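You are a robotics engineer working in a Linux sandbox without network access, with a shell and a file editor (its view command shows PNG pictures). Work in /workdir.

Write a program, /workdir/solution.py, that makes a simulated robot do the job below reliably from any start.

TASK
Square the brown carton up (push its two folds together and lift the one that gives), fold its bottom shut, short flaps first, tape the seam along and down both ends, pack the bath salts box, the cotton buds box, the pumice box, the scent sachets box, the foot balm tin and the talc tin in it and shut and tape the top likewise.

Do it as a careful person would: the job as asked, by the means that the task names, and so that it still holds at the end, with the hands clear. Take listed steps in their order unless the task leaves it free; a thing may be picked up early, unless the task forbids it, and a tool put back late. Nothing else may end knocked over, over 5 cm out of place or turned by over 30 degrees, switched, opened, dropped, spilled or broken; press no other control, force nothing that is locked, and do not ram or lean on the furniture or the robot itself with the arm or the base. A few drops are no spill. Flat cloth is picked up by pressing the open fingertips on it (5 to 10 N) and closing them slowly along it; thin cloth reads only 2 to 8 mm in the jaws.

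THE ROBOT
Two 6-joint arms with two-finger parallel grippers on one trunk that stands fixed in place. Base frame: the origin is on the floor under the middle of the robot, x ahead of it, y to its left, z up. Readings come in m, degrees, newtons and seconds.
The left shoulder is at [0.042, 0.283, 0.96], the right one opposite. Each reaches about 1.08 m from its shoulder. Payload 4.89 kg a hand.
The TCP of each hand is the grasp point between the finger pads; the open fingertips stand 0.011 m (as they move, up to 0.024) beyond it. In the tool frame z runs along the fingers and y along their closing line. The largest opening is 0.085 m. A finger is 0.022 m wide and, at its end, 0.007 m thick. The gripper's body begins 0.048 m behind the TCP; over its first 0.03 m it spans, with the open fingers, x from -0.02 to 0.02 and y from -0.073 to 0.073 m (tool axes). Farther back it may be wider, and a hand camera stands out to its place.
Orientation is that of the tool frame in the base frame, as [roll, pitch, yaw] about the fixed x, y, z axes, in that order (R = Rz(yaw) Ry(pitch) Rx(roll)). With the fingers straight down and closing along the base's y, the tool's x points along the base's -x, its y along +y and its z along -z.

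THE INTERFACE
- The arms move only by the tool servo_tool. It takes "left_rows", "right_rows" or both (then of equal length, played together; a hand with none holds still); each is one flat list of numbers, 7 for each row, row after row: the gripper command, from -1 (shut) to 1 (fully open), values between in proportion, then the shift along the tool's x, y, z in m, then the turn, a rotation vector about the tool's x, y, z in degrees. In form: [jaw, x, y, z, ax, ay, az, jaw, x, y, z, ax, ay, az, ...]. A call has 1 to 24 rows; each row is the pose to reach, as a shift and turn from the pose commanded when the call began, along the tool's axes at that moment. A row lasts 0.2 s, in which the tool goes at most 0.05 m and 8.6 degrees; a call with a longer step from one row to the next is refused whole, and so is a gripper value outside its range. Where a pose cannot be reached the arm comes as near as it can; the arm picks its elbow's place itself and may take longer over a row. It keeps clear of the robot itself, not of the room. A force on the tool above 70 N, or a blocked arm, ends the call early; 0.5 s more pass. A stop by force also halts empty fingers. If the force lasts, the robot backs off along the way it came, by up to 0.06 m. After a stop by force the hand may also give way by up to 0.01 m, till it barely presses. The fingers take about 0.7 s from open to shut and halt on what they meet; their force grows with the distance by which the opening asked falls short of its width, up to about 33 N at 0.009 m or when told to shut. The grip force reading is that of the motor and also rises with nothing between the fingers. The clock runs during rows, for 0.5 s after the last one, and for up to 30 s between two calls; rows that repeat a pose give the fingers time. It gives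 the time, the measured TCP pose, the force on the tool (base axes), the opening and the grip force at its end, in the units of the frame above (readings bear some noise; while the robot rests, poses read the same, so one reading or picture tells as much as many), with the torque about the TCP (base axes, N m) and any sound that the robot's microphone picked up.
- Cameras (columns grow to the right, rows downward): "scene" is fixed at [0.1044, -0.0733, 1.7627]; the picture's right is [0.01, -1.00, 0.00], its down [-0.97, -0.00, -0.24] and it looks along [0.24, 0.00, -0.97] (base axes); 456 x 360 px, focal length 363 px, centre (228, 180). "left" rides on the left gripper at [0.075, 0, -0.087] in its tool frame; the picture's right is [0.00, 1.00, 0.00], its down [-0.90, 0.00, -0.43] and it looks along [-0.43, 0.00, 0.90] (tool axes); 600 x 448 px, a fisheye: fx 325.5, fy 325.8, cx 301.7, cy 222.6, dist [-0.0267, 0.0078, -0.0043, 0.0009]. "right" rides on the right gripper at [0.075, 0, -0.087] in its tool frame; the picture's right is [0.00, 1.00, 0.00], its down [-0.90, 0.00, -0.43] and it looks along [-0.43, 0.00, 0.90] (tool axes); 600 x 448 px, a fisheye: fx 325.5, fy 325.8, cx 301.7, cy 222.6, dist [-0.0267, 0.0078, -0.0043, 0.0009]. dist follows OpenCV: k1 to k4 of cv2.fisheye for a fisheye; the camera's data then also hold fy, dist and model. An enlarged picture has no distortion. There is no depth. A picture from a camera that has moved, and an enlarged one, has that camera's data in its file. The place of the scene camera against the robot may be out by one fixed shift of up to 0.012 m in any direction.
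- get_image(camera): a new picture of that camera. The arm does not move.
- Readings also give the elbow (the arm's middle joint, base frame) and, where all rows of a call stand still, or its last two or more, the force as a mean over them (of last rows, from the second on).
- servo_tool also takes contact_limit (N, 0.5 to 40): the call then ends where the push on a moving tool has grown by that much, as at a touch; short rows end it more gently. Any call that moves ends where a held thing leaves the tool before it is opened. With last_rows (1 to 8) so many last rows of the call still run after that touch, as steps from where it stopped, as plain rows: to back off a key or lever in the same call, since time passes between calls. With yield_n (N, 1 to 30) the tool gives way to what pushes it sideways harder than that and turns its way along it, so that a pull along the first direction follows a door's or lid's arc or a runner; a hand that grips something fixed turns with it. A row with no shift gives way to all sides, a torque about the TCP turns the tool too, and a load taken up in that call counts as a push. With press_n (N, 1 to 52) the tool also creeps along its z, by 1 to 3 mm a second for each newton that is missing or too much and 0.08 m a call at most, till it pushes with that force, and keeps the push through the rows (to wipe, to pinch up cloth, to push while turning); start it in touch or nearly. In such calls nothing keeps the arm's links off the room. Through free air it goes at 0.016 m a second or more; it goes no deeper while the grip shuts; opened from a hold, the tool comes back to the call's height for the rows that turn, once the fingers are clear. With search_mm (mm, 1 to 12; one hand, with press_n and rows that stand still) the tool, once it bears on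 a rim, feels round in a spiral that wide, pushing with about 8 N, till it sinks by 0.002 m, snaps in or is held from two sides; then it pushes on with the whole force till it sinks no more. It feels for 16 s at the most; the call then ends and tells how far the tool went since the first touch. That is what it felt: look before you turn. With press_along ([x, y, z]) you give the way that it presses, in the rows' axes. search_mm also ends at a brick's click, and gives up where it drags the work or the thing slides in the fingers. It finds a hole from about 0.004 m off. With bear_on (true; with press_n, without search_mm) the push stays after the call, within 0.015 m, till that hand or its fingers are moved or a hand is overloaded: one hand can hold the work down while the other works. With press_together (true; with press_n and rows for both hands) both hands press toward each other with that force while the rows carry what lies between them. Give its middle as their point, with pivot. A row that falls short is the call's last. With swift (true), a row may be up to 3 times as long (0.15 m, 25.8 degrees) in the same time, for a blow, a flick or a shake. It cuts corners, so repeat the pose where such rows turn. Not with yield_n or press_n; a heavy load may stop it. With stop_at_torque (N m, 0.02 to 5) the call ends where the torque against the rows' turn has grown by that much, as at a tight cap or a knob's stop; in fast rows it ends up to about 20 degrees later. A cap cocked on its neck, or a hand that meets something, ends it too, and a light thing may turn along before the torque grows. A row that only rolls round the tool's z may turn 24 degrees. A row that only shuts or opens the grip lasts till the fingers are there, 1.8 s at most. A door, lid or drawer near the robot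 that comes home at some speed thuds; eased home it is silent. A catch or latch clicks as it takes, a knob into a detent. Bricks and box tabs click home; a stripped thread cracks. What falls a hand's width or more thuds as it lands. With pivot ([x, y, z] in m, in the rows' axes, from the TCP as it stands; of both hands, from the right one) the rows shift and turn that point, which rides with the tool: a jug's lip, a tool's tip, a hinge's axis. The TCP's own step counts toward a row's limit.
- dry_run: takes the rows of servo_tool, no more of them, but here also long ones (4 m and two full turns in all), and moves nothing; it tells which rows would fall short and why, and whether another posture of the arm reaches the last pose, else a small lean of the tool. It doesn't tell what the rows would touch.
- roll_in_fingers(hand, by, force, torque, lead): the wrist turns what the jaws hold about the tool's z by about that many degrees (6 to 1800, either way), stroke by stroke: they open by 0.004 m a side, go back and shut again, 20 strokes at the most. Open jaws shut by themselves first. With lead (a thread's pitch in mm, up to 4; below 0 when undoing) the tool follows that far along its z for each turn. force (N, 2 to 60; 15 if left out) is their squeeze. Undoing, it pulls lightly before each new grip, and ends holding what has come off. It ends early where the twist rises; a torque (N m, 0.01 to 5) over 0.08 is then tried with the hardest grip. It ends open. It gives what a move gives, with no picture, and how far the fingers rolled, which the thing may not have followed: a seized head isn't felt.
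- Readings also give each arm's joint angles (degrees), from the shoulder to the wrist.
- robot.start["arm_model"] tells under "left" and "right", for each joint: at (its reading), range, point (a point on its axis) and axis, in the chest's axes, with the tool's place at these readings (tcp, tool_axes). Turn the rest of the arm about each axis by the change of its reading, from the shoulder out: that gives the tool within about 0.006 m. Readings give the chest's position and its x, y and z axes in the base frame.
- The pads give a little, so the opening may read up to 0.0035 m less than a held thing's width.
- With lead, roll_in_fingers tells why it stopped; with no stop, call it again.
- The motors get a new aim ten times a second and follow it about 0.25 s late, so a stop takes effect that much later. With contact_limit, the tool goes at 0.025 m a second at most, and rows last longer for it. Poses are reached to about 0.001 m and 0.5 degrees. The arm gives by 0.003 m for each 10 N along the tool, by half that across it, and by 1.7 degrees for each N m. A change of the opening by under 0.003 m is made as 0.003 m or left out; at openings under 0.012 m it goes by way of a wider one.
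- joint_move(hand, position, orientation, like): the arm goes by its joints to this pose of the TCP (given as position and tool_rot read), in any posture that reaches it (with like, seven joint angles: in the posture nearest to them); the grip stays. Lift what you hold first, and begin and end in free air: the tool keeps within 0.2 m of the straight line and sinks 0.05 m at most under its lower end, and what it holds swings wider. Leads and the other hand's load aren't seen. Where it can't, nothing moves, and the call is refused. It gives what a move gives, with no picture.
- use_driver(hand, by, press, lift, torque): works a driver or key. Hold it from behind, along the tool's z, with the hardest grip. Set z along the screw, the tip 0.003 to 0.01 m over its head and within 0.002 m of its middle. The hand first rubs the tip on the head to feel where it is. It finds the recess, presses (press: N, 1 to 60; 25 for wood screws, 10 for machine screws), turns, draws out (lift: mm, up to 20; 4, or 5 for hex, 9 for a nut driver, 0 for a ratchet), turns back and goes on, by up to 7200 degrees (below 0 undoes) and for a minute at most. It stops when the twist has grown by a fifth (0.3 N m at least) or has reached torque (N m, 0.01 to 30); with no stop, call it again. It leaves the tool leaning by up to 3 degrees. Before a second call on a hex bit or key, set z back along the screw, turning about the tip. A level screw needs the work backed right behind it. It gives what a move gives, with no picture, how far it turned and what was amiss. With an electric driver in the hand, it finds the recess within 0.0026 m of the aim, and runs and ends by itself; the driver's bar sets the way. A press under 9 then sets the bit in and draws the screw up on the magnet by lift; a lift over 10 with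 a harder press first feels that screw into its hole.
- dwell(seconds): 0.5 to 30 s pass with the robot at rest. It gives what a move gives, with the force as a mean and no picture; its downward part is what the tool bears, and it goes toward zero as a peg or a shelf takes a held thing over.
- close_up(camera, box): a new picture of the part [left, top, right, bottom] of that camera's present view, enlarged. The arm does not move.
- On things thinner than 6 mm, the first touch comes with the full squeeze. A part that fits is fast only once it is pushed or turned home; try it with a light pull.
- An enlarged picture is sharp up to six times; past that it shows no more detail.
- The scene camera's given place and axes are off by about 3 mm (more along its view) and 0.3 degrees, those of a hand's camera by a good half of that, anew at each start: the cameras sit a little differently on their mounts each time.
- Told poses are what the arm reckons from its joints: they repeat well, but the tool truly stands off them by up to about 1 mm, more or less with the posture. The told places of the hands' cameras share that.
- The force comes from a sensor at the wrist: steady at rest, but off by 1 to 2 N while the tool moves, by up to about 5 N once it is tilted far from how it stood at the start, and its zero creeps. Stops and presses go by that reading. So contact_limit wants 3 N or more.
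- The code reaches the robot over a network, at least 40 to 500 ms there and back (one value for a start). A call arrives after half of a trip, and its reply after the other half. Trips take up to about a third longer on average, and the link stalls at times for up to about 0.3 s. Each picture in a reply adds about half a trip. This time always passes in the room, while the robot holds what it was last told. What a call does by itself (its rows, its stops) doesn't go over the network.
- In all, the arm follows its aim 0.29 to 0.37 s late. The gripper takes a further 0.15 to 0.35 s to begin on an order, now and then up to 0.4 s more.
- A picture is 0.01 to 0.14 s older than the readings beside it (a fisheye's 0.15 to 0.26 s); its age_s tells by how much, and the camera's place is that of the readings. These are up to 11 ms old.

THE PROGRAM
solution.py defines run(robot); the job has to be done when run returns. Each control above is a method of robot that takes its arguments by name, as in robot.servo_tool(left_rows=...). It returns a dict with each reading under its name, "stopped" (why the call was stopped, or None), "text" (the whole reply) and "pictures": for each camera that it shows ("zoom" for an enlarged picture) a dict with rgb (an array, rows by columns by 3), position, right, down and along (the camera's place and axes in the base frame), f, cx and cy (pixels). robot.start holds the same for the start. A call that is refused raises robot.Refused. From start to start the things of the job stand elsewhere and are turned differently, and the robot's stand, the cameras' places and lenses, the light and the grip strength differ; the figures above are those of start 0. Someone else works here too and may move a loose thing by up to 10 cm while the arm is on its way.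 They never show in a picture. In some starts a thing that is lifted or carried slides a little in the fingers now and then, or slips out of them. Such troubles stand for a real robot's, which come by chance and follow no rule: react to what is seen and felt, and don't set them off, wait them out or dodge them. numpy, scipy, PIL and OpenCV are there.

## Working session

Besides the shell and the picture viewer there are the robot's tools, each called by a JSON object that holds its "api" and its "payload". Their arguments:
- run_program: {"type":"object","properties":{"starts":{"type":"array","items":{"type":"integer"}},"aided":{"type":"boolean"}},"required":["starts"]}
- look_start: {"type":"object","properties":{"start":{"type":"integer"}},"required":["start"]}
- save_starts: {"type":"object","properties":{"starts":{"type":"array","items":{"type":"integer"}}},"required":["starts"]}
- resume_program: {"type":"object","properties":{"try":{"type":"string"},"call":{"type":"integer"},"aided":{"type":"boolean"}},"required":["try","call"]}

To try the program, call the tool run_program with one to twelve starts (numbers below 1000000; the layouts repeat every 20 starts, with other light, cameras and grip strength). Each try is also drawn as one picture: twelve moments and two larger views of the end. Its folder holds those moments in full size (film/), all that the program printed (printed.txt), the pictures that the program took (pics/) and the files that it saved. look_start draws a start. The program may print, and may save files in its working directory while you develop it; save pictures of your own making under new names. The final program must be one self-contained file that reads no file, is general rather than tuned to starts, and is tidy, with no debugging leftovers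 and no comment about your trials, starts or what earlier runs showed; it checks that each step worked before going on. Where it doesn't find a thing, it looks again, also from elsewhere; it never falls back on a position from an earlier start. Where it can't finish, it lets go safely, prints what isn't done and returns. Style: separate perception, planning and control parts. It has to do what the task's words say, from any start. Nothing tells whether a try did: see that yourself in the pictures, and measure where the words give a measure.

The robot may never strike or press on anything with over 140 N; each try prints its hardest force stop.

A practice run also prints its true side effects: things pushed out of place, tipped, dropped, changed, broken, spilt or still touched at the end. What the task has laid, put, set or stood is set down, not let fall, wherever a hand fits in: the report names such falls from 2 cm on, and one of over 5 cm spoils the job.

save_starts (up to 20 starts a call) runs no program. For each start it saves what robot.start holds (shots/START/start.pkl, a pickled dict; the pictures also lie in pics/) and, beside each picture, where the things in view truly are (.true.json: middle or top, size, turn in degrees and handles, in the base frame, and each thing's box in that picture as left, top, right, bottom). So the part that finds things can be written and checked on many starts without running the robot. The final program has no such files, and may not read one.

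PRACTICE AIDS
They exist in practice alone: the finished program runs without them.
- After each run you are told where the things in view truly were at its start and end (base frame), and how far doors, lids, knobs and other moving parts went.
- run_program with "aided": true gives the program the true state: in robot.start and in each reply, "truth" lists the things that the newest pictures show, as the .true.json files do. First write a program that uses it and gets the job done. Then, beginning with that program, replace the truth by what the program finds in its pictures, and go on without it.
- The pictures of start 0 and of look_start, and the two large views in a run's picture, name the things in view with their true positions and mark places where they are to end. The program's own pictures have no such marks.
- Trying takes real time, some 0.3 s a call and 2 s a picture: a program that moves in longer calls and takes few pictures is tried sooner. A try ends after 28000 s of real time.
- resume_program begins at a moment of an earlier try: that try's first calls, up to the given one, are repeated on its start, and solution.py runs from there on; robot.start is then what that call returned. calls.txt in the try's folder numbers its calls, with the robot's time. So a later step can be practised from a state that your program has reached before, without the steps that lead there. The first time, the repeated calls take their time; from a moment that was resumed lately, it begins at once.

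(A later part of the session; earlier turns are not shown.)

```bash
cd /workdir && wc -l src/*.py && cat src/s4_arm.py src/s5_moves.py
```

```text
    95 src/s1_geom.py
   125 src/s2_things.py
   287 src/s3_see.py
   158 src/s4_arm.py
   318 src/s5_moves.py
   263 src/s6_plan.py
   186 src/s7_rig.py
   577 src/s8_job.py
  2009 total
# ======================================================================================
# Planning: the arms and what they must keep clear of
# ======================================================================================

SIDE = {"left": 1.0, "right": -1.0}
SHOULDER = {hand: np.array([0.06, 0.42 * side, 0.96]) for hand, side in SIDE.items()}
UPPER_ARM, FOREARM, WRIST_OFFSET, WRIST, HAND_LENGTH = 0.425, 0.3922, 0.1337, 0.100, 0.242
JOINT_LOW = np.array([-165.0, -90, 12, -62, -168, -172])
JOINT_HIGH = np.array([165.0, 108, 160, 269, 168, 172])
LEAST_SWING = 10        # nearer to zero the wrist locks
MOST_OPEN = 0.085
LINK_MARGIN = 0.008     # the robot halts by itself before its links meet
TRUNK = [Box(pose((-0.12, 0, 0.4)), np.array([0.3, 0.7, 0.405])),       # deck
         Box(pose((-0.063, 0, 1.3)), np.array([0.035, 0.035, 0.5])),    # mast
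         Box(pose((0, 0, 1.8)), np.array([0.2, 0.2, 0.1]))]             # scene camera


def finger_length(opening):
    """How far the fingertips stand beyond the TCP."""
    return np.interp(opening, [0, 0.0425, 0.051, 0.06, 0.073, MOST_OPEN], [0.0235, 0.0215, 0.0206, 0.0187, 0.0155, 0.011])


def forward(hand, joints):
    """Tool poses for rows of six joint angles, and the links as (start, end, radius, balls)."""
    side = SIDE[hand]
    pan, lift, elbow, pitch, swing, roll = np.moveaxis(joints, -1, 0)[..., None]
    out, across = X * cos(pan) - side * Y * sin(pan), Y * cos(pan) + side * X * sin(pan)
    upper, fore, wrist = (out * sin(a) + Z * cos(a) for a in (lift, lift + elbow, lift + elbow - pitch + 90))
    inward = -side * across
    shoulder = SHOULDER[hand] + 0 * out
    knee = shoulder + UPPER_ARM * upper
    wrist1 = knee + FOREARM * fore
    wrist2 = wrist1 + WRIST_OFFSET * inward
    wrist3 = wrist2 + WRIST * wrist
    z = inward * cos(swing) + np.cross(across, wrist) * sin(swing)
    x = side * np.cross(z, wrist) * sin(roll) - wrist * cos(roll)
    links = (
        (shoulder, shoulder + 0.158 * inward, 0.06, 5),
        (shoulder + 0.138 * inward, shoulder + 0.138 * inward + 0.4 * upper, 0.05, 12),
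        (knee + 0.027 * inward, knee + 0.147 * inward, 0.055, 4),
        (knee + 0.007 * inward + 0.01 * fore, wrist1 + 0.007 * inward, 0.039, 14),
        (wrist1 - 0.013 * inward, wrist1 + 0.127 * inward, 0.041, 6),
        (wrist2 - 0.01 * wrist, wrist2 + 0.11 * wrist, 0.041, 5),
        (wrist3 - 0.02 * z, wrist3 + 0.06 * z, 0.041, 4),
    )
    return pose(wrist3 + HAND_LENGTH * z, np.stack([x, np.cross(z, x), z], -1)), links


def inverse(hand, tools, bend=1):
    """Joint angles for tool poses, with the elbow up and the wrist bent either way; NaN if out of reach."""
    side, x, z = SIDE[hand], tools[..., :3, 0], tools[..., :3, 2]

    def dot(a, b):
        return (a * b).sum(-1)

    centre = tools[..., :3, 3] - HAND_LENGTH * z - SHOULDER[hand]
    with np.errstate(invalid="ignore", divide="ignore"):
        heading = np.arctan2(centre[..., 1], centre[..., 0])
        heading = heading + side * np.arcsin(WRIST_OFFSET / np.linalg.norm(centre[..., :2], axis=-1))
        out = X * np.cos(heading)[..., None] + Y * np.sin(heading)[..., None]
        across = np.cross(Z, out)
        wrist = np.expand_dims(bend, -1) * unit(np.cross(z, across))
        reach, rise = dot(centre - WRIST * wrist, out), (centre - WRIST * wrist)[..., 2]
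        elbow = np.arccos((reach ** 2 + rise ** 2 - UPPER_ARM ** 2 - FOREARM ** 2) / (2 * UPPER_ARM * FOREARM))
        lift = np.arctan2(reach, rise) - np.arctan2(FOREARM * np.sin(elbow), UPPER_ARM + FOREARM * np.cos(elbow))
        pitch = lift + elbow + np.pi / 2 - np.arctan2(dot(wrist, out), wrist[..., 2])
        swing = bend * np.arccos(-side * dot(across, z))
        roll = np.arctan2(side * dot(np.cross(z, wrist), x), -dot(wrist, x))
        joints = np.degrees(np.stack([-side * heading, lift, elbow, pitch, swing, roll], -1))
        joints[..., 3] = (joints[..., 3] + 76.5) % 360 - 76.5
    return joints


def joint_room(joints):
    """What is left before a joint meets its limit; a degree counts as two millimetres."""
    return 0.002 * np.nan_to_num(np.minimum(joints - JOINT_LOW, JOINT_HIGH - joints).min(-1), nan=-90)


@lru_cache(maxsize=None)
def hand_balls(opening):
    """Balls (x, y, z, radius in tool axes) that cover a hand; the last twelve are its fingers."""
    half, tip = opening / 2, finger_length(opening)
    knuckle = np.array([np.interp(opening, [0, 0.05], [0.054, 0.061]),
                        np.interp(opening, [0, 0.05, MOST_OPEN], [-0.066, -0.079, -0.089])])
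    link = np.linspace(knuckle, (half + 0.023, tip - 0.051), 3)
    balls = [(0, 0, -0.16, 0.039), (0, 0, -0.125, 0.039), (0.08, 0, -0.1, 0.021), (0.052, 0, -0.117, 0.01),
             (-0.04, 0, -0.095, 0.018), (-0.04, 0, -0.112, 0.018), (0, 0.02, -0.078, 0.021), (0, -0.02, -0.078, 0.021)]
    balls += [(x, side * y, z, 0.008) for x in (-0.008, 0.008) for side in (1, -1) for y, z in link]
    balls += [(x, side * (half + y), tip - back, r) for x in (-0.005, 0.005) for side in (1, -1)
              for y, back, r in ((0.0065, 0.034, 0.007), (0.0065, 0.019, 0.007), (0.004, 0.005, 0.005))]
    return np.array(balls)


def carried(frames, balls):
    points = apply(frames, balls[..., :3])
    return np.concatenate([points, np.broadcast_to(balls[..., 3:], points.shape[:-1] + (1,))], -1)


def box_gap(balls, boxes):
    """Least gap between a set of balls and some boxes, for each row of balls."""
    gap = np.full(balls.shape[:-2], np.inf)
    for box in boxes:
        over = np.abs(apply(np.linalg.inv(box.frame), balls[..., :3])) - box.half
        distance = np.linalg.norm(np.maximum(over, 0), axis=-1) + np.minimum(over.max(-1), 0)
        gap = np.minimum(gap, (distance - balls[..., 3]).min(-1, initial=np.inf))
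    return gap


def ball_gap(first, second):
    """Least gap between two sets of balls, for each row of them."""
    first, second = np.float32(first), np.float32(second)
    a, b = first[..., :3], second[..., :3]
    square = (a * a).sum(-1)[..., None] + (b * b).sum(-1)[..., None, :] - 2 * a @ np.swapaxes(b, -1, -2)
    return (np.sqrt(np.maximum(square, 0)) - first[..., 3:] - second[..., None, :, 3]).min((-1, -2))


class Arm:
    """One arm in a number of postures, as balls. A load is given as balls in the tool's axes."""

    def __init__(self, hand, joints, openings, load=None):
        tools, links = forward(hand, np.nan_to_num(joints))
        self.joints, self.tools = joints, tools
        self.links = np.concatenate([
            np.insert(np.moveaxis(np.linspace(start, end, count), 0, -2), 3, radius + LINK_MARGIN, -1)
            for start, end, radius, count in links], -2)
        self.end = carried(tools, np.array([hand_balls(round(opening, 3)) for opening in np.ravel(openings).tolist()]))
        self.body = np.concatenate([self.links, self.end[:, :-12]], -2)
        if load is not None:
            self.end = np.concatenate([self.end, carried(tools, load)], -2)
        self.balls = np.concatenate([self.links, self.end], -2)
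        self.wide = carried(tools, hand_balls(MOST_OPEN)[8:])      # the robot itself takes its fingers for open

    def gap(self, other):
        return np.minimum.reduce([ball_gap(self.balls, other.balls), ball_gap(self.wide, other.links), ball_gap(other.wide, self.links)])

    def own_room(self):
        """Clearance from its joints' limits, from itself and from the trunk."""
        return np.minimum.reduce([
            joint_room(self.joints),
            ball_gap(self.end, self.links[:, :35]) + LINK_MARGIN,
            ball_gap(self.links[:, 35:], self.links[:, :13]),
            box_gap(self.balls[:, 17:], TRUNK)])


def level_room(balls):
    """Clearance from the level of the board."""
    return (balls[..., 2] - balls[..., 3]).min(-1) - BOARD_Z


def behind(board, frames):
    """The space behind the board, where the leaflet leans. It is left alone, but for where a thing stands in it."""
    places = [(np.linalg.inv(board) @ frame)[:2, 3] for frame in frames]
    ends = np.array([max([-0.46] + [y + 0.06 for x, y in places if x > BOARD_HALF[0] and y < 0]), 0.46])
    middle, half = board @ pose(ends.mean() * Y), np.ptp(ends) / 2
    return [Box(middle @ pose((0.2425, 0, 0.1245)) @ turned(Y, 27) @ pose(0.04 * X), np.array([0.04, half, 0.149])),
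            Box(middle @ pose((0.38, 0, 0.122)), np.array([0.07, half, 0.135]))]


# ======================================================================================
# Planning: the hand poses of each step, in the frame of the thing worked on
# ======================================================================================

Key = namedtuple("Key", "tool opening")

# One way to do a step. phases is a list of lists of rows; a row gives a Key for one hand or both.
# bends tells for each hand which way its wrist is bent, load what the left hand holds.
Option = namedtuple("Option", "phases bends style load", defaults=(None, None))
UNBENT = {"left": 1, "right": 1}


def fingertips(point, back, camera_side, opening):
    """The hand with the middle of its fingertips at point, its wrist toward back."""
    z = -unit(back)
    x = unit(camera_side - z * (camera_side @ z))
    return Key(pose(point - z * finger_length(opening), np.column_stack([x, np.cross(z, x), z])), opening)


def leaning(out, angle):
    """The upright leant toward a level direction, and that direction dipped by as much."""
    return Z * cos(angle) + out * sin(angle), out * cos(angle) - Z * sin(angle)


def moved(key, shift=0 * Z, opening=None):
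    return Key(pose(shift) @ key.tool, key.opening if opening is None else opening)


def raised(row, height):
    return {hand: moved(key, height * Z) for hand, key in row.items()}


def within(frame, rows):
    return [{hand: Key(frame @ key.tool, key.opening) for hand, key in row.items()} for row in rows]


# ---- The flat carton

CREASE = np.array([HALF_WIDTH - HALF_LENGTH, 0, CARD])      # between the two lower panels

# The angles of the long and the short lower panel to the board, and the squeeze on each fold.
# The creases spring back, so the carton is bent well past square.
SQUARING = stages((0, 2, 0, 0.0035), (4, 10, 0, 0.003), (6, 22, 0, 0.001), (4, 30, 5, 0.001), (5, 33, 20, 0.001),
                  (7, 35, 40, 0.001), (4, 38, 52, 0.001), (6, 42, 68, 0.001), (6, 45, 85, 0.001), (2, 46, 89, 0.001))
LOWERING = stages((0, 46, 89, 0.001), (7, 38, 70, 0.001), (9, 20, 70, 0.001), (7, 6, 72, 0.001), (2, 3, 66, 0))


def drag_options(shift):
    """One hand pressed on the flat carton slides it: ready, touch, slide, leave."""
    options = []
    for hand, camera in product(HANDS, (X, -X)):
        start = fingertips(CREASE + 2 * CARD * Z, Z, camera, 0.051)
        keys = moved(start, 0.04 * Z), start, moved(start, shift), moved(start, shift + 0.04 * Z)
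        options.append(Option([[{hand: key}] for key in keys], {hand: 1}))
    return options


def squaring_option(hands):
    """The first hand takes the fold that gives: ready, beside, push, lift, lower, leave."""
    def row(long_angle, short_angle, squeeze):
        giving = CREASE + 2 * HALF_LENGTH * (X * cos(long_angle) + Z * sin(long_angle))
        other = CREASE + 2 * HALF_WIDTH * (Z * sin(short_angle) - X * cos(short_angle))
        outward = unit(giving - other) * (CARD * sin((long_angle + short_angle) / 2) - squeeze)
        keys = []
        for fold, end, angle, below in ((giving + outward, X, short_angle, 0.0025), (other - outward, -X, long_angle, 0.0015)):
            back, out = leaning(end, max(0.0, angle - 70))
            keys.append(fingertips(fold + 0.011 * out - below * back, back, out, 0.051))
        return dict(zip(hands, keys))

    beside, lowered = row(0.3, 0, -0.011), row(*LOWERING[-1])
    leave = [{hand: moved(lowered[hand], (out, 0, up)) for hand, (out, up) in zip(hands, shifts)}
             for shifts in (((0.015, 0), (-0.04, 0)), ((0.015, 0.06), (-0.06, 0.01)), ((0.015, 0.15), (-0.06, 0.06)))]
    return Option([[raised(beside, 0.06)], [beside], [row(0.3, 0, SQUARING[0][2])],
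                   [row(*values) for values in SQUARING], [row(*values) for values in LOWERING], leave], UNBENT)


# ---- Carrying and turning the carton

def carrying(start, end, share, lift=0.0):
    """The carton's frame on its way between two resting places, which may lie a quarter roll apart."""
    first, last, roll = start.frame(), end.frame(), end.roll - start.roll
    frame = blend(first, last, share)
    if roll:
        frame[2, 3] = BOARD_Z + start.height() * cos(90 * share) + end.height() * sin(90 * share)
    return pose(lift * Z) @ frame @ turned(X, roll * share)


Clasp = namedtuple("Clasp", "roll lean camera bend")


def clasp(hand, style, gap):
    """A hand's fingertips on the middle of its end wall, in the carton's frame."""
    out = -SIDE[hand] * X
    back, under = (turned(X, style.roll)[:3, :3] @ way for way in leaning(out, style.lean))
    return fingertips(out * (HALF_LENGTH + CARD + gap) + 0.011 * under, back, style.camera * under, 0.055)


def clasp_option(styles, roll=0):
    """In the frame of a carton that has been rolled since it was clasped: ready, beside, in touch."""
    def row(gap):
        return within(turned(X, roll), [{hand: clasp(hand, style, gap) for hand, style in styles.items()}])[0]

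    return Option([[raised(row(0.035), 0.05)], [row(0.03)], [row(0)]], {hand: style.bend for hand, style in styles.items()}, styles)


def carry_option(start, end, styles, squeeze=0.0025, count=2):
    """In the base frame: ready, beside, clasp, carry in a number of rows, set down, let go, leave."""
    def at(share, lift=0.0):
        return within(carrying(start, end, share, lift), [{hand: clasp(hand, style, -squeeze) for hand, style in styles.items()}])

    first, last = clasp_option(styles), clasp_option(styles, end.roll - start.roll)
    carry = [at(share, 0.006)[0] for share in np.linspace(0, 1, count + 1)]
    return first._replace(phases=[within(start.frame(), phase) for phase in first.phases[:2]] + [at(0), carry, at(1)]
                          + [within(end.frame(), phase) for phase in last.phases[1::-1]])


def clasp_styles(carton, roll, hand):
    """The ways in which a hand can clasp the carton, clear of its flaps, to roll it by some angle."""
    walls = carried(np.linalg.inv(carton.frame()), surface(carton.faces()))
    styles = [Clasp(tilt - roll / 2, lean, camera, bend) for bend in (1, -1) for tilt in (0, -15, 15, -30, 30, -45, 45)
              for lean, camera in ((38, 1), (48, -1), (28, 1), (55, 1), (65, -1))]
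    return [style for style in styles if ball_gap(carried(clasp(hand, style, 0).tool, hand_balls(0.055)[:-12]), walls) > 0.006]


# ---- The flaps. These poses are given in the carton's mouth frame.

def flap_axes(out, angle):
    """The direction from a flap's crease to its edge, and that of its outer face."""
    return leaning(out, -angle)


def short_flaps_option(skew, deepest):
    """Both hands square the carton by its short flaps and fold them: ready, beside, fold, leave."""
    def row(angle, gap=0.0, turn=0.0):
        keys = {}
        for hand in HANDS:
            end = -SIDE[hand] * X
            out = turned(Z, turn)[:3, :3] @ end
            (along, normal), (back, side) = flap_axes(out, angle), leaning(out, 25)
            point = end * HALF_LENGTH - SHORT_DROP * Z + 0.062 * along + normal * (CARD / 2 + gap + 0.011 * abs(side @ normal))
            keys[hand] = fingertips(point, back, side, 0.0595)
        return keys

    fold = stages((0, 0, 0.01, skew), (2, 0, 0, skew), (3, 3, 0, skew), (4, 6, 0, 0), (round(deepest / 5), deepest, 0, 0))
    leave = [row(angle) for angle in np.arange(deepest, 55, -10)] + [raised(row(55, 0.01), 0.06)]
    return Option([[raised(row(0, 0.025, skew), 0.05)], [row(0, 0.025, skew)], [row(*values) for values in fold], leave], UNBENT)


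def long_flaps_option(pincher, first, keep_camera, push_camera, bend):
    """One hand keeps the short flaps down while the other folds a long flap by its end; the first
    then pushes the second long flap and presses both: ready, keep, pinch, fold, cross over, push,
    let go, press, leave. Its fingers barely span the short flaps, so they catch one after the other.
    """
    keeper, end = HANDS[pincher == "left"], -SIDE[pincher] * X

    def keep(height, shift=0.0, lean=0):
        point = -0.022 * first * Y + height * Z - shift * end
        return {keeper: fingertips(point, leaning(-end, lean)[0], keep_camera * Y, MOST_OPEN)}

    def pinch(angle, away=0.0, opening=0.0):
        along, normal = flap_axes(first * Y, angle)
        back = along * cos(60) + end * sin(60)
        centre = first * HALF_WIDTH * Y + normal * CARD / 2 + 0.061 * along + 0.103 * end + away * back
        return {pincher: fingertips(centre - finger_length(opening) * back, back, end, opening)}

    def push(angle, gap=0.0, up=0.0):
        along, normal = flap_axes(-first * Y, angle)
        point = -first * (HALF_WIDTH - 0.02) * Y + 0.055 * along + normal * (CARD + gap) + up * Z - 0.01 * end
        return {keeper: fingertips(point, Z, push_camera * X, 0.04)}

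    above, over = keep(0.1)[keeper], push(0, 0.015, 0.045)[keeper]
    cross = [{keeper: Key(blend(above.tool, over.tool, share), over.opening)} for share in (0.5, 1)]
    return Option([
        [{**keep(0.1, 0.007, 16), **pinch(0, 0.07, 0.04)}],
        [{**keep(0.06, 0.007, 16), **pinch(0, 0, 0.04)}, keep(0.028, 0.007, 16), keep(0.026, -0.006, 16), keep(0.012, -0.004), keep(-0.007)],
        [pinch(0)],
        [pinch(angle) for angle in range(5, 71, 5)],
        [keep(0.1)] + cross + [push(0, 0.015)],
        [push(0, 0.007)] + [push(angle) for angle in range(0, 71, 5)],
        [pinch(70, 0, 0.013)] * 3 + [pinch(70, 0.07, 0.013)],
        [push(angle) for angle in (75, 80, 85, 88, 90)],
        [push(90, 0, 0.08)]], {pincher: bend, keeper: 1}, (pincher, keeper))


LONG_FLAPS_OPTIONS = [long_flaps_option(*style) for style in product(HANDS, *[(1, -1)] * 4)]


# ---- The tape. Strokes run from the right hand's end to the left hand's; these poses are given in
# the mouth frame turned round, so that x runs with the stroke.

STROKE = turned(Z, 180)
STROKE_BEND, GUN_TIP = -1, 65
WALL_AT, TOP_AT = HALF_LENGTH + CARD + ROLLER_RADIUS, CARD + ROLLER_RADIUS    # the roller's middle in touch
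LEG, WALL_TOP, TOP_START, HAND_OVER, TOP_END = 0.056, -0.014, -0.099, -0.055, 0.107
START_SLOPE, TOP_SLOPE, LATE_SLOPE, END_SLOPE = 48, 63, 75, 159
GIVE_ALONG, GIVE_ACROSS = 0.0003, 0.002    # m/N at the roller, along and across its line to the grip
GUN_BALLS = np.array([(x, GUN_GRIP[1], 0, 0.017) for x in np.linspace(-0.14, -0.04, 5)]
                     + [(*(GUN_ROLL + 0.028 * (X * cos(a) + Y * sin(a))), 0.032) for a in range(0, 360, 60)]
                     + [(0.1, -0.03, 0, 0.03), (0.128, -0.04, 0, 0.029)])

# The roller's way: along, height, slope. Round a corner it goes clear, as it would catch in the creases.
FIRST_WALL = stages((0, -WALL_AT, -LEG, START_SLOPE), (2, -WALL_AT, -0.005, START_SLOPE))
FIRST_CORNER = stages((0, -WALL_AT - 0.004, -0.003, START_SLOPE), (2, -WALL_AT - 0.003, 0.012, 54), (2, 0.005 - WALL_AT, 0.021, 60),
                      (2, TOP_START, TOP_AT + 0.007, TOP_SLOPE))
EARLY_SEAM = stages((0, TOP_START, TOP_AT, TOP_SLOPE), (2, HAND_OVER, TOP_AT, TOP_SLOPE))
LATE_SEAM = stages((0, HAND_OVER, TOP_AT, TOP_SLOPE), (6, 0.092, TOP_AT, 74), (1, TOP_END, TOP_AT, LATE_SLOPE))
SECOND_CORNER = stages((0, 0.109, TOP_AT + 0.004, 78), (4, 0.121, TOP_AT + 0.002, 105), (4, WALL_AT + 0.006, 0.005, 130),
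                       (4, WALL_AT + 0.006, WALL_TOP, END_SLOPE))
SECOND_WALL = stages((0, WALL_AT, WALL_TOP, END_SLOPE), (2, WALL_AT, -LEG, END_SLOPE))
TEARING = stages((0, WALL_AT + 0.005, -LEG, END_SLOPE), (4, WALL_AT + 0.03, -LEG, 135), (5, WALL_AT + 0.08, 0.03, 125))


def gun_in_hand(lean):
    """The gun's frame in the axes of a hand that took its handle, leaning toward the handle's end."""
    back, side = leaning(-X, lean)
    return np.linalg.inv(fingertips(GUN_GRIP - finger_length(0) * back, back, side, 0).tool)


def gun_options(in_hand):
    """In the gun's frame: ready, at the handle, tipped, lifted.

    The pads cannot hold the gun level by its handle, so it is tipped on its rim before it leaves the board.
    """
    def row(opening, height=0.0, share=0.0, yaw=0, back=0.0):
        frame = placed(*(GUN_GRIP - share * back * X), share * yaw) @ turned(X, -share * GUN_TIP) @ pose(-GUN_GRIP)
        height += max(0.0, -GUN_LEVEL - apply(frame, [GUN_RIM])[0, 2])
        return {"left": Key(pose(height * Z) @ frame @ np.linalg.inv(in_hand), opening)}

    return [Option([[row(0.055, 0.07)], [row(0.055)], [row(0.0, 0.0, share, *way) for share in np.linspace(0, 1, 16)],
                    [row(0.0, 0.07, 1, *way)]], {"left": 1}, None, carried(in_hand, GUN_BALLS))
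            for way in ((0, 0), (25, 0), (25, 0.06), (50, 0), (50, 0.06), (25, 0.11), (50, 0.09), (70, 0.06))]


def gun_axes(slope):
    """slope is the angle by which the gun points below the direction of the stroke."""
    return np.column_stack([X * cos(slope) - Z * sin(slope), -X * sin(slope) - Z * cos(slope), Y])


def rolling(in_hand, along, height, slope, push=0 * Z):
    """The left hand with the gun's roller at a place on the seam's plane, pushing with a force."""
    gun = pose(X * along + Z * height, gun_axes(slope)) @ pose(-GUN_ROLLER)
    return {"left": Key(pose(gun_give(slope) @ push) @ gun @ np.linalg.inv(in_hand), 0.0)}


def gun_give(slope):
    """How far the hand must go past the touch for each newton of push."""
    lever = gun_axes(slope) @ unit(GUN_ROLLER - GUN_GRIP)
    return GIVE_ACROSS * np.eye(3) + (GIVE_ALONG - GIVE_ACROSS) * np.outer(lever, lever)


def holding(along, across, heading, lean, camera, opening):
    """The right hand with the lowest edges of its fingertips on the shut flaps."""
    back, side = leaning(X * cos(heading) + Y * sin(heading), lean)
    return fingertips(np.array([along, across, CARD]) - 0.011 * side, back, camera * side, opening)


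def taping_parts(in_hand):
    """Options for the gun's whole way, for the hand that holds both flaps down at first, and for
    the hand that holds the carton from beside the tape once that keeps them shut.
    """
    def gun(*places):
        return [rolling(in_hand, *place) for place in places]

    def helped(keys, rows):
        clear = [key for key in keys if box_gap(carried(key.tool, hand_balls(key.opening)[:-12]), [shut]) > 0.008]
        return [Option([[{**rows[0], "right": moved(key, 0.07 * Z)}], [{"right": key}]] + [[row] for row in rows[1:]],
                       {"left": STROKE_BEND, "right": bend}, key, load) for key in clear for bend in (1, -1)]

    load, shut = carried(in_hand, GUN_BALLS), Box(pose(-0.1 * Z), np.array([HALF_LENGTH + CARD, HALF_WIDTH + CARD, 0.1 + CARD]))
    before = gun((-WALL_AT - 0.03, -LEG, START_SLOPE), FIRST_CORNER[0], FIRST_CORNER[-1], EARLY_SEAM[-1])
    after = before[-1:] + gun(LATE_SEAM[3], *SECOND_CORNER[::4], TEARING[0], TEARING[-1])
    holders = [holding(along + 0.04 * sin(heading), 0, heading, lean, camera, 0.082)
               for heading, along, lean, camera in product((0, -25, -45, -135), (0.06, 0.095), (0, 20, 35), (1, -1))]
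    braces = [holding(along, -0.067, heading, lean, camera, 0.013)
              for along, heading, lean, camera in product((-0.04, 0.03), (-60, -90, -120), (35, 50, 65), (1, -1))]
    return ([Option([[row] for row in before + after], {"left": STROKE_BEND}, None, load)],
            helped(holders, before), helped(braces, after))


# ---- The goods

HOVER = 0.01        # from this height a thing is set down by touch


def good_balls(name):
    length, width, height = GOODS[name].size
    return np.array([(x * (length - height) / 2, y * (width - height) / 2, height / 2, 0.7 * height) for x in (1, -1) for y in (1, -1)])


def good_grip(name, lean, camera):
    """A hand round a good's width, in the good's frame."""
    _, width, height = GOODS[name].size
    back, side = leaning(X, lean)
    return fingertips((height - 0.022 + 0.007 * abs(sin(lean))) * Z, back, camera * side, width)


def pick_option(hand, grip, yaw, spare):
    """In the good's frame, with the fingers wider than it by spare: ready, round it, lifted."""
    key = Key(turned(Z, yaw) @ grip.tool, grip.opening + spare)
    return Option([[{hand: moved(key, height * Z)}] for height in (0.07, 0, 0.07)], {hand: 1}, grip)


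def place_options(name, hand, level):
    """In the carton's frame, onto something at a level: ready, low, over its place, leave. The way in keeps off the end wall."""
    walls = [Box(pose(side * (half + 0.05) * axis + FLAP / 2 * Z), (0.15, 0.15, HALF_HEIGHT + FLAP / 2) - 0.1 * axis)
             for side in (1, -1) for half, axis in ((HALF_LENGTH - 0.002, X), (HALF_WIDTH, Y))]
    place, low, top = GOODS[name].place, level + HOVER, HALF_HEIGHT + FLAP + 0.03
    entry = place - 0.015 * round(place / 0.07)
    options = []
    for lean, camera in product(range(-36, 37, 12), (1, -1)):
        grip = good_grip(name, lean, camera)
        keys = [moved(grip, (x, 0, z)) for x, z in ((entry, top), (entry, low), (place, low), (place, top))]
        way = np.linspace(keys[3].tool, moved(keys[2], -HOVER * Z).tool, 6)
        if box_gap(carried(way, hand_balls(0.055)), walls).min() > 0.004:
            options.append(Option([[{hand: key}] for key in keys], {hand: 1}, grip))
    return options
```

```bash
cd /workdir && cat src/s7_rig.py
```

```text
# ======================================================================================
# Control: the robot
# ======================================================================================

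ROW_SHIFT, ROW_TURN, ROWS_A_CALL = 0.04, 8.0, 24
PARKED = np.array([-15.0, -12, 95, 83, 90, -15])       # joint angles: high up, beside the work


class Rig:
    """The robot's controls in terms of keys, with its latest readings."""

    def __init__(self, robot):
        self.robot, self.reading = robot, robot.start
        self.loads, self.on_edge = dict.fromkeys(HANDS), False
        self.aim = {hand: Key(self.tool(hand), self.opening(hand)) for hand in HANDS}

    def tool(self, hand):
        return pose(self.reading[hand + "_position"], Rotation.from_euler("xyz", self.reading[hand + "_tool_rot"], degrees=True).as_matrix())

    def joints(self, hand):
        return np.delete(self.reading[hand + "_joint angles"], 2)

    def force(self, hand):
        return np.array(self.reading[hand + "_ft_force"])

    def opening(self, hand):
        return min(self.reading[hand + "_opening"], MOST_OPEN)

    def holds(self, hand):
        return self.reading[hand + "_grasp_force"] > 6 and self.opening(hand) > 0.012

    def arm(self, hand):
        return Arm(hand, self.joints(hand)[None], self.opening(hand), self.loads[hand])

    def free_share(self, hand, shift):
        """How much of a shift a hand can make before its arm comes too near to the other."""
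        shares = np.linspace(0, 1, 11)
        tools = np.array([pose(share * shift) for share in shares]) @ self.tool(hand)
        joints = inverse(hand, tools, np.sign(self.joints(hand)[4]))
        gaps = Arm(hand, joints, self.opening(hand), self.loads[hand]).gap(self.arm(HANDS[hand == "left"]))
        return shares[np.argmin(np.append(gaps >= min(gaps[0], 0) - 0.002, False)) - 1]

    def settle(self, *hands):
        """Take the poses as read for the commanded ones."""
        for hand in hands:
            self.aim[hand] = Key(self.tool(hand), self.aim[hand].opening)

    def send(self, rows, **limits):
        """One call. Gives why it ended early, if so."""
        numbers = {hand + "_rows": [float(value) for row in rows for value in (
            2 * row[hand].opening / MOST_OPEN - 1, *np.concatenate(difference(self.aim[hand].tool, row[hand].tool)))] for hand in rows[0]}
        self.reading = self.robot.servo_tool(**numbers, **limits)
        self.aim.update(rows[-1])
        stop = self.reading["stopped"] or ("out of reach" if "hand out of reach" in self.reading["text"] else None)
        if stop:
            self.settle(*HANDS)
        return stop

    def paced(self, rows, step, rest):
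        """Fill in rows so that none is longer than step, and add some at rest."""
        state = {hand: self.aim[hand] for hand in HANDS if any(hand in row for row in rows)}
        filled = []
        for row in rows:
            row = {**state, **row}
            count = max(max(np.divide(apart(state[hand].tool, row[hand].tool), (step, ROW_TURN))) for hand in row)
            filled += [{hand: Key(blend(state[hand].tool, row[hand].tool, share), row[hand].opening) for hand in row}
                       for share in np.linspace(0, 1, int(count) + 2)[1:]]
            state = row
        return filled + [state] * rest

    def play(self, rows, step=ROW_SHIFT, rest=0, touch=None):
        """Go through rows. With touch, end where the hands meet that force, and tell if they did."""
        limits = {"contact_limit": touch} if touch else {}
        waiting = self.paced(rows, step, rest)
        while waiting:
            sent, waiting = waiting[:ROWS_A_CALL], waiting[ROWS_A_CALL:]
            stop = self.send(sent, **limits)
            if not stop:
                continue
            lost = re.search(r"row (\d+) \((\w+) hand\): the held thing left", stop)
            if lost and self.loads[lost[2]] is None:        # a hand that only pressed on something left it
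                waiting = self.paced(sent[int(lost[1]) - 1:] + waiting, step, 0)
            elif touch and "changed" in stop:
                return True
            else:
                raise (OutOfReach if "out of reach" in self.reading["text"] else Setback)(stop)
        return False

    def grip(self, hand, opening):
        self.play([{hand: moved(self.aim[hand], opening=opening)}], rest=3)

    def bear(self, hand, force):
        """Press down with a hand and leave it pressing; force is as the wrist reads it."""
        along = (self.aim[hand].tool[:3, :3].T @ -Z).tolist()
        self.send([{hand: self.aim[hand]}] * 12, press_n=float(force), press_along=along, bear_on=True)
        self.settle(hand)

    def back_off(self, hand, shift):
        """Take a hand out of touch; empty fingers open a little as they go."""
        self.settle(hand)
        opening = min(self.aim[hand].opening + 0.005 * (self.loads[hand] is None), MOST_OPEN)
        self.play([{hand: moved(self.aim[hand], opening=opening)}] * 2 + [{hand: moved(self.aim[hand], shift, opening)}], step=0.02, rest=2)
        self.settle(hand)

    def travel(self, goals, boxes, openings=None):
        """Go through free air to joint angles; a hand that holds something keeps its grip."""
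        openings = {hand: key.opening if self.loads[hand] is not None else (openings or {}).get(hand, key.opening)
                    for hand, key in self.aim.items()}
        widths = {hand: max(openings[hand], self.opening(hand)) for hand in HANDS}
        for _ in range(5):
            start = np.array([self.joints(hand) for hand in HANDS])
            goal = np.array([goals.get(hand, self.joints(hand)) for hand in HANDS])
            path = Router(start, goal, widths, self.loads, self.on_edge, boxes).route()
            if self.follow(path, {hand: openings[hand] for hand in goals}):
                return self.settle(*goals)
        raise Setback("the arms do not follow their route")

    def follow(self, path, openings):
        """Run along a path of postures; tell whether the joints kept to it."""
        tools = {hand: forward(hand, path[:, HANDS.index(hand)])[0] for hand in openings}
        marks = [0]
        for index in range(1, len(path)):
            beyond = min(index + 1, len(path) - 1)
            lengths = [np.divide(apart(way[marks[-1]], way[beyond]), (ROW_SHIFT, ROW_TURN)).max() for way in tools.values()]
            if index == beyond or max(lengths + [span(path[marks[-1]], path[beyond]).max() / 0.08]) > 1:
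                marks.append(index)
        # A wrist may miss its way through the straight posture, so a call ends soon after that.
        crossed = 3 + np.flatnonzero(np.diff(np.sign(path[marks, :, 4]), axis=0).any(-1))
        for part in (leg[first:first + ROWS_A_CALL - 4] for leg in np.split(marks[1:], crossed)
                     for first in range(0, len(leg), ROWS_A_CALL - 4)):
            rows = [{hand: Key(tools[hand][index], openings[hand]) for hand in tools} for index in part]
            try:
                self.play(rows, step=1.2 * ROW_SHIFT, rest=2 * (part[-1] == marks[-1]))
            except OutOfReach:
                return False
            if span(path[part[-1]], [self.joints(hand) for hand in HANDS]).max() > 0.06:
                return False
        return True

    def picture(self, camera):
        return self.robot.get_image(camera=camera)["pictures"][camera]

    def view(self, camera, board):
        return View(self.picture(camera), np.concatenate([self.arm(hand).balls[0] for hand in HANDS]), board)

    def gauge_gun(self, in_hand):
        """The readings of where the gun sits in the left hand."""
        return handle_gauge(View(self.picture("left")), self.tool("left") @ in_hand)


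class Roller:
    """Guides the roller of the held gun by feel. Places are given as along, height and slope in a stroke's frame."""

    def __init__(self, rig, frame, in_hand):
        self.rig, self.frame, self.in_hand = rig, frame, in_hand
        self.offset = 0 * Z     # how far the faces lie from where they were thought to be
        self.free = None        # what the wrist reads just off the face

    def go(self, places, push=0 * Z, rest=0, touch=15):
        rows = within(self.frame @ pose(self.offset), [rolling(self.in_hand, *place, push) for place in places])
        if self.rig.play(rows, 0.01, rest, touch):
            raise Setback("the roller catches")
        if self.rig.opening("left") > HANDLE_WIDTH + 0.003:
            raise Setback("the gun turns in the fingers")

    def land(self, place, push):
        """Come up to a face, not quite in touch."""
        self.offset = self.offset - 0.006 * unit(push)
        self.go([place], rest=3)
        self.free, self.offset = self.rig.force("left"), self.offset + 0.003 * unit(push)

    def press(self, places, push):
        """Roll along a face, setting the push right at each place."""
        way, force = unit(push), np.linalg.norm(push)
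        for place in places:
            for _ in range(8):
                self.go([place], push, rest=3)
                missing = force - (self.free - self.rig.force("left")) @ self.frame[:3, :3] @ way
                pried = self.rig.opening("left") > HANDLE_WIDTH + 0.0007
                if -2 < missing < 1.2 + pried:
                    break
                self.offset = self.offset + way * np.clip(missing * way @ gun_give(place[2]) @ way, -0.003, 0.003)
            else:
                raise Setback("the roller does not meet the carton")
```

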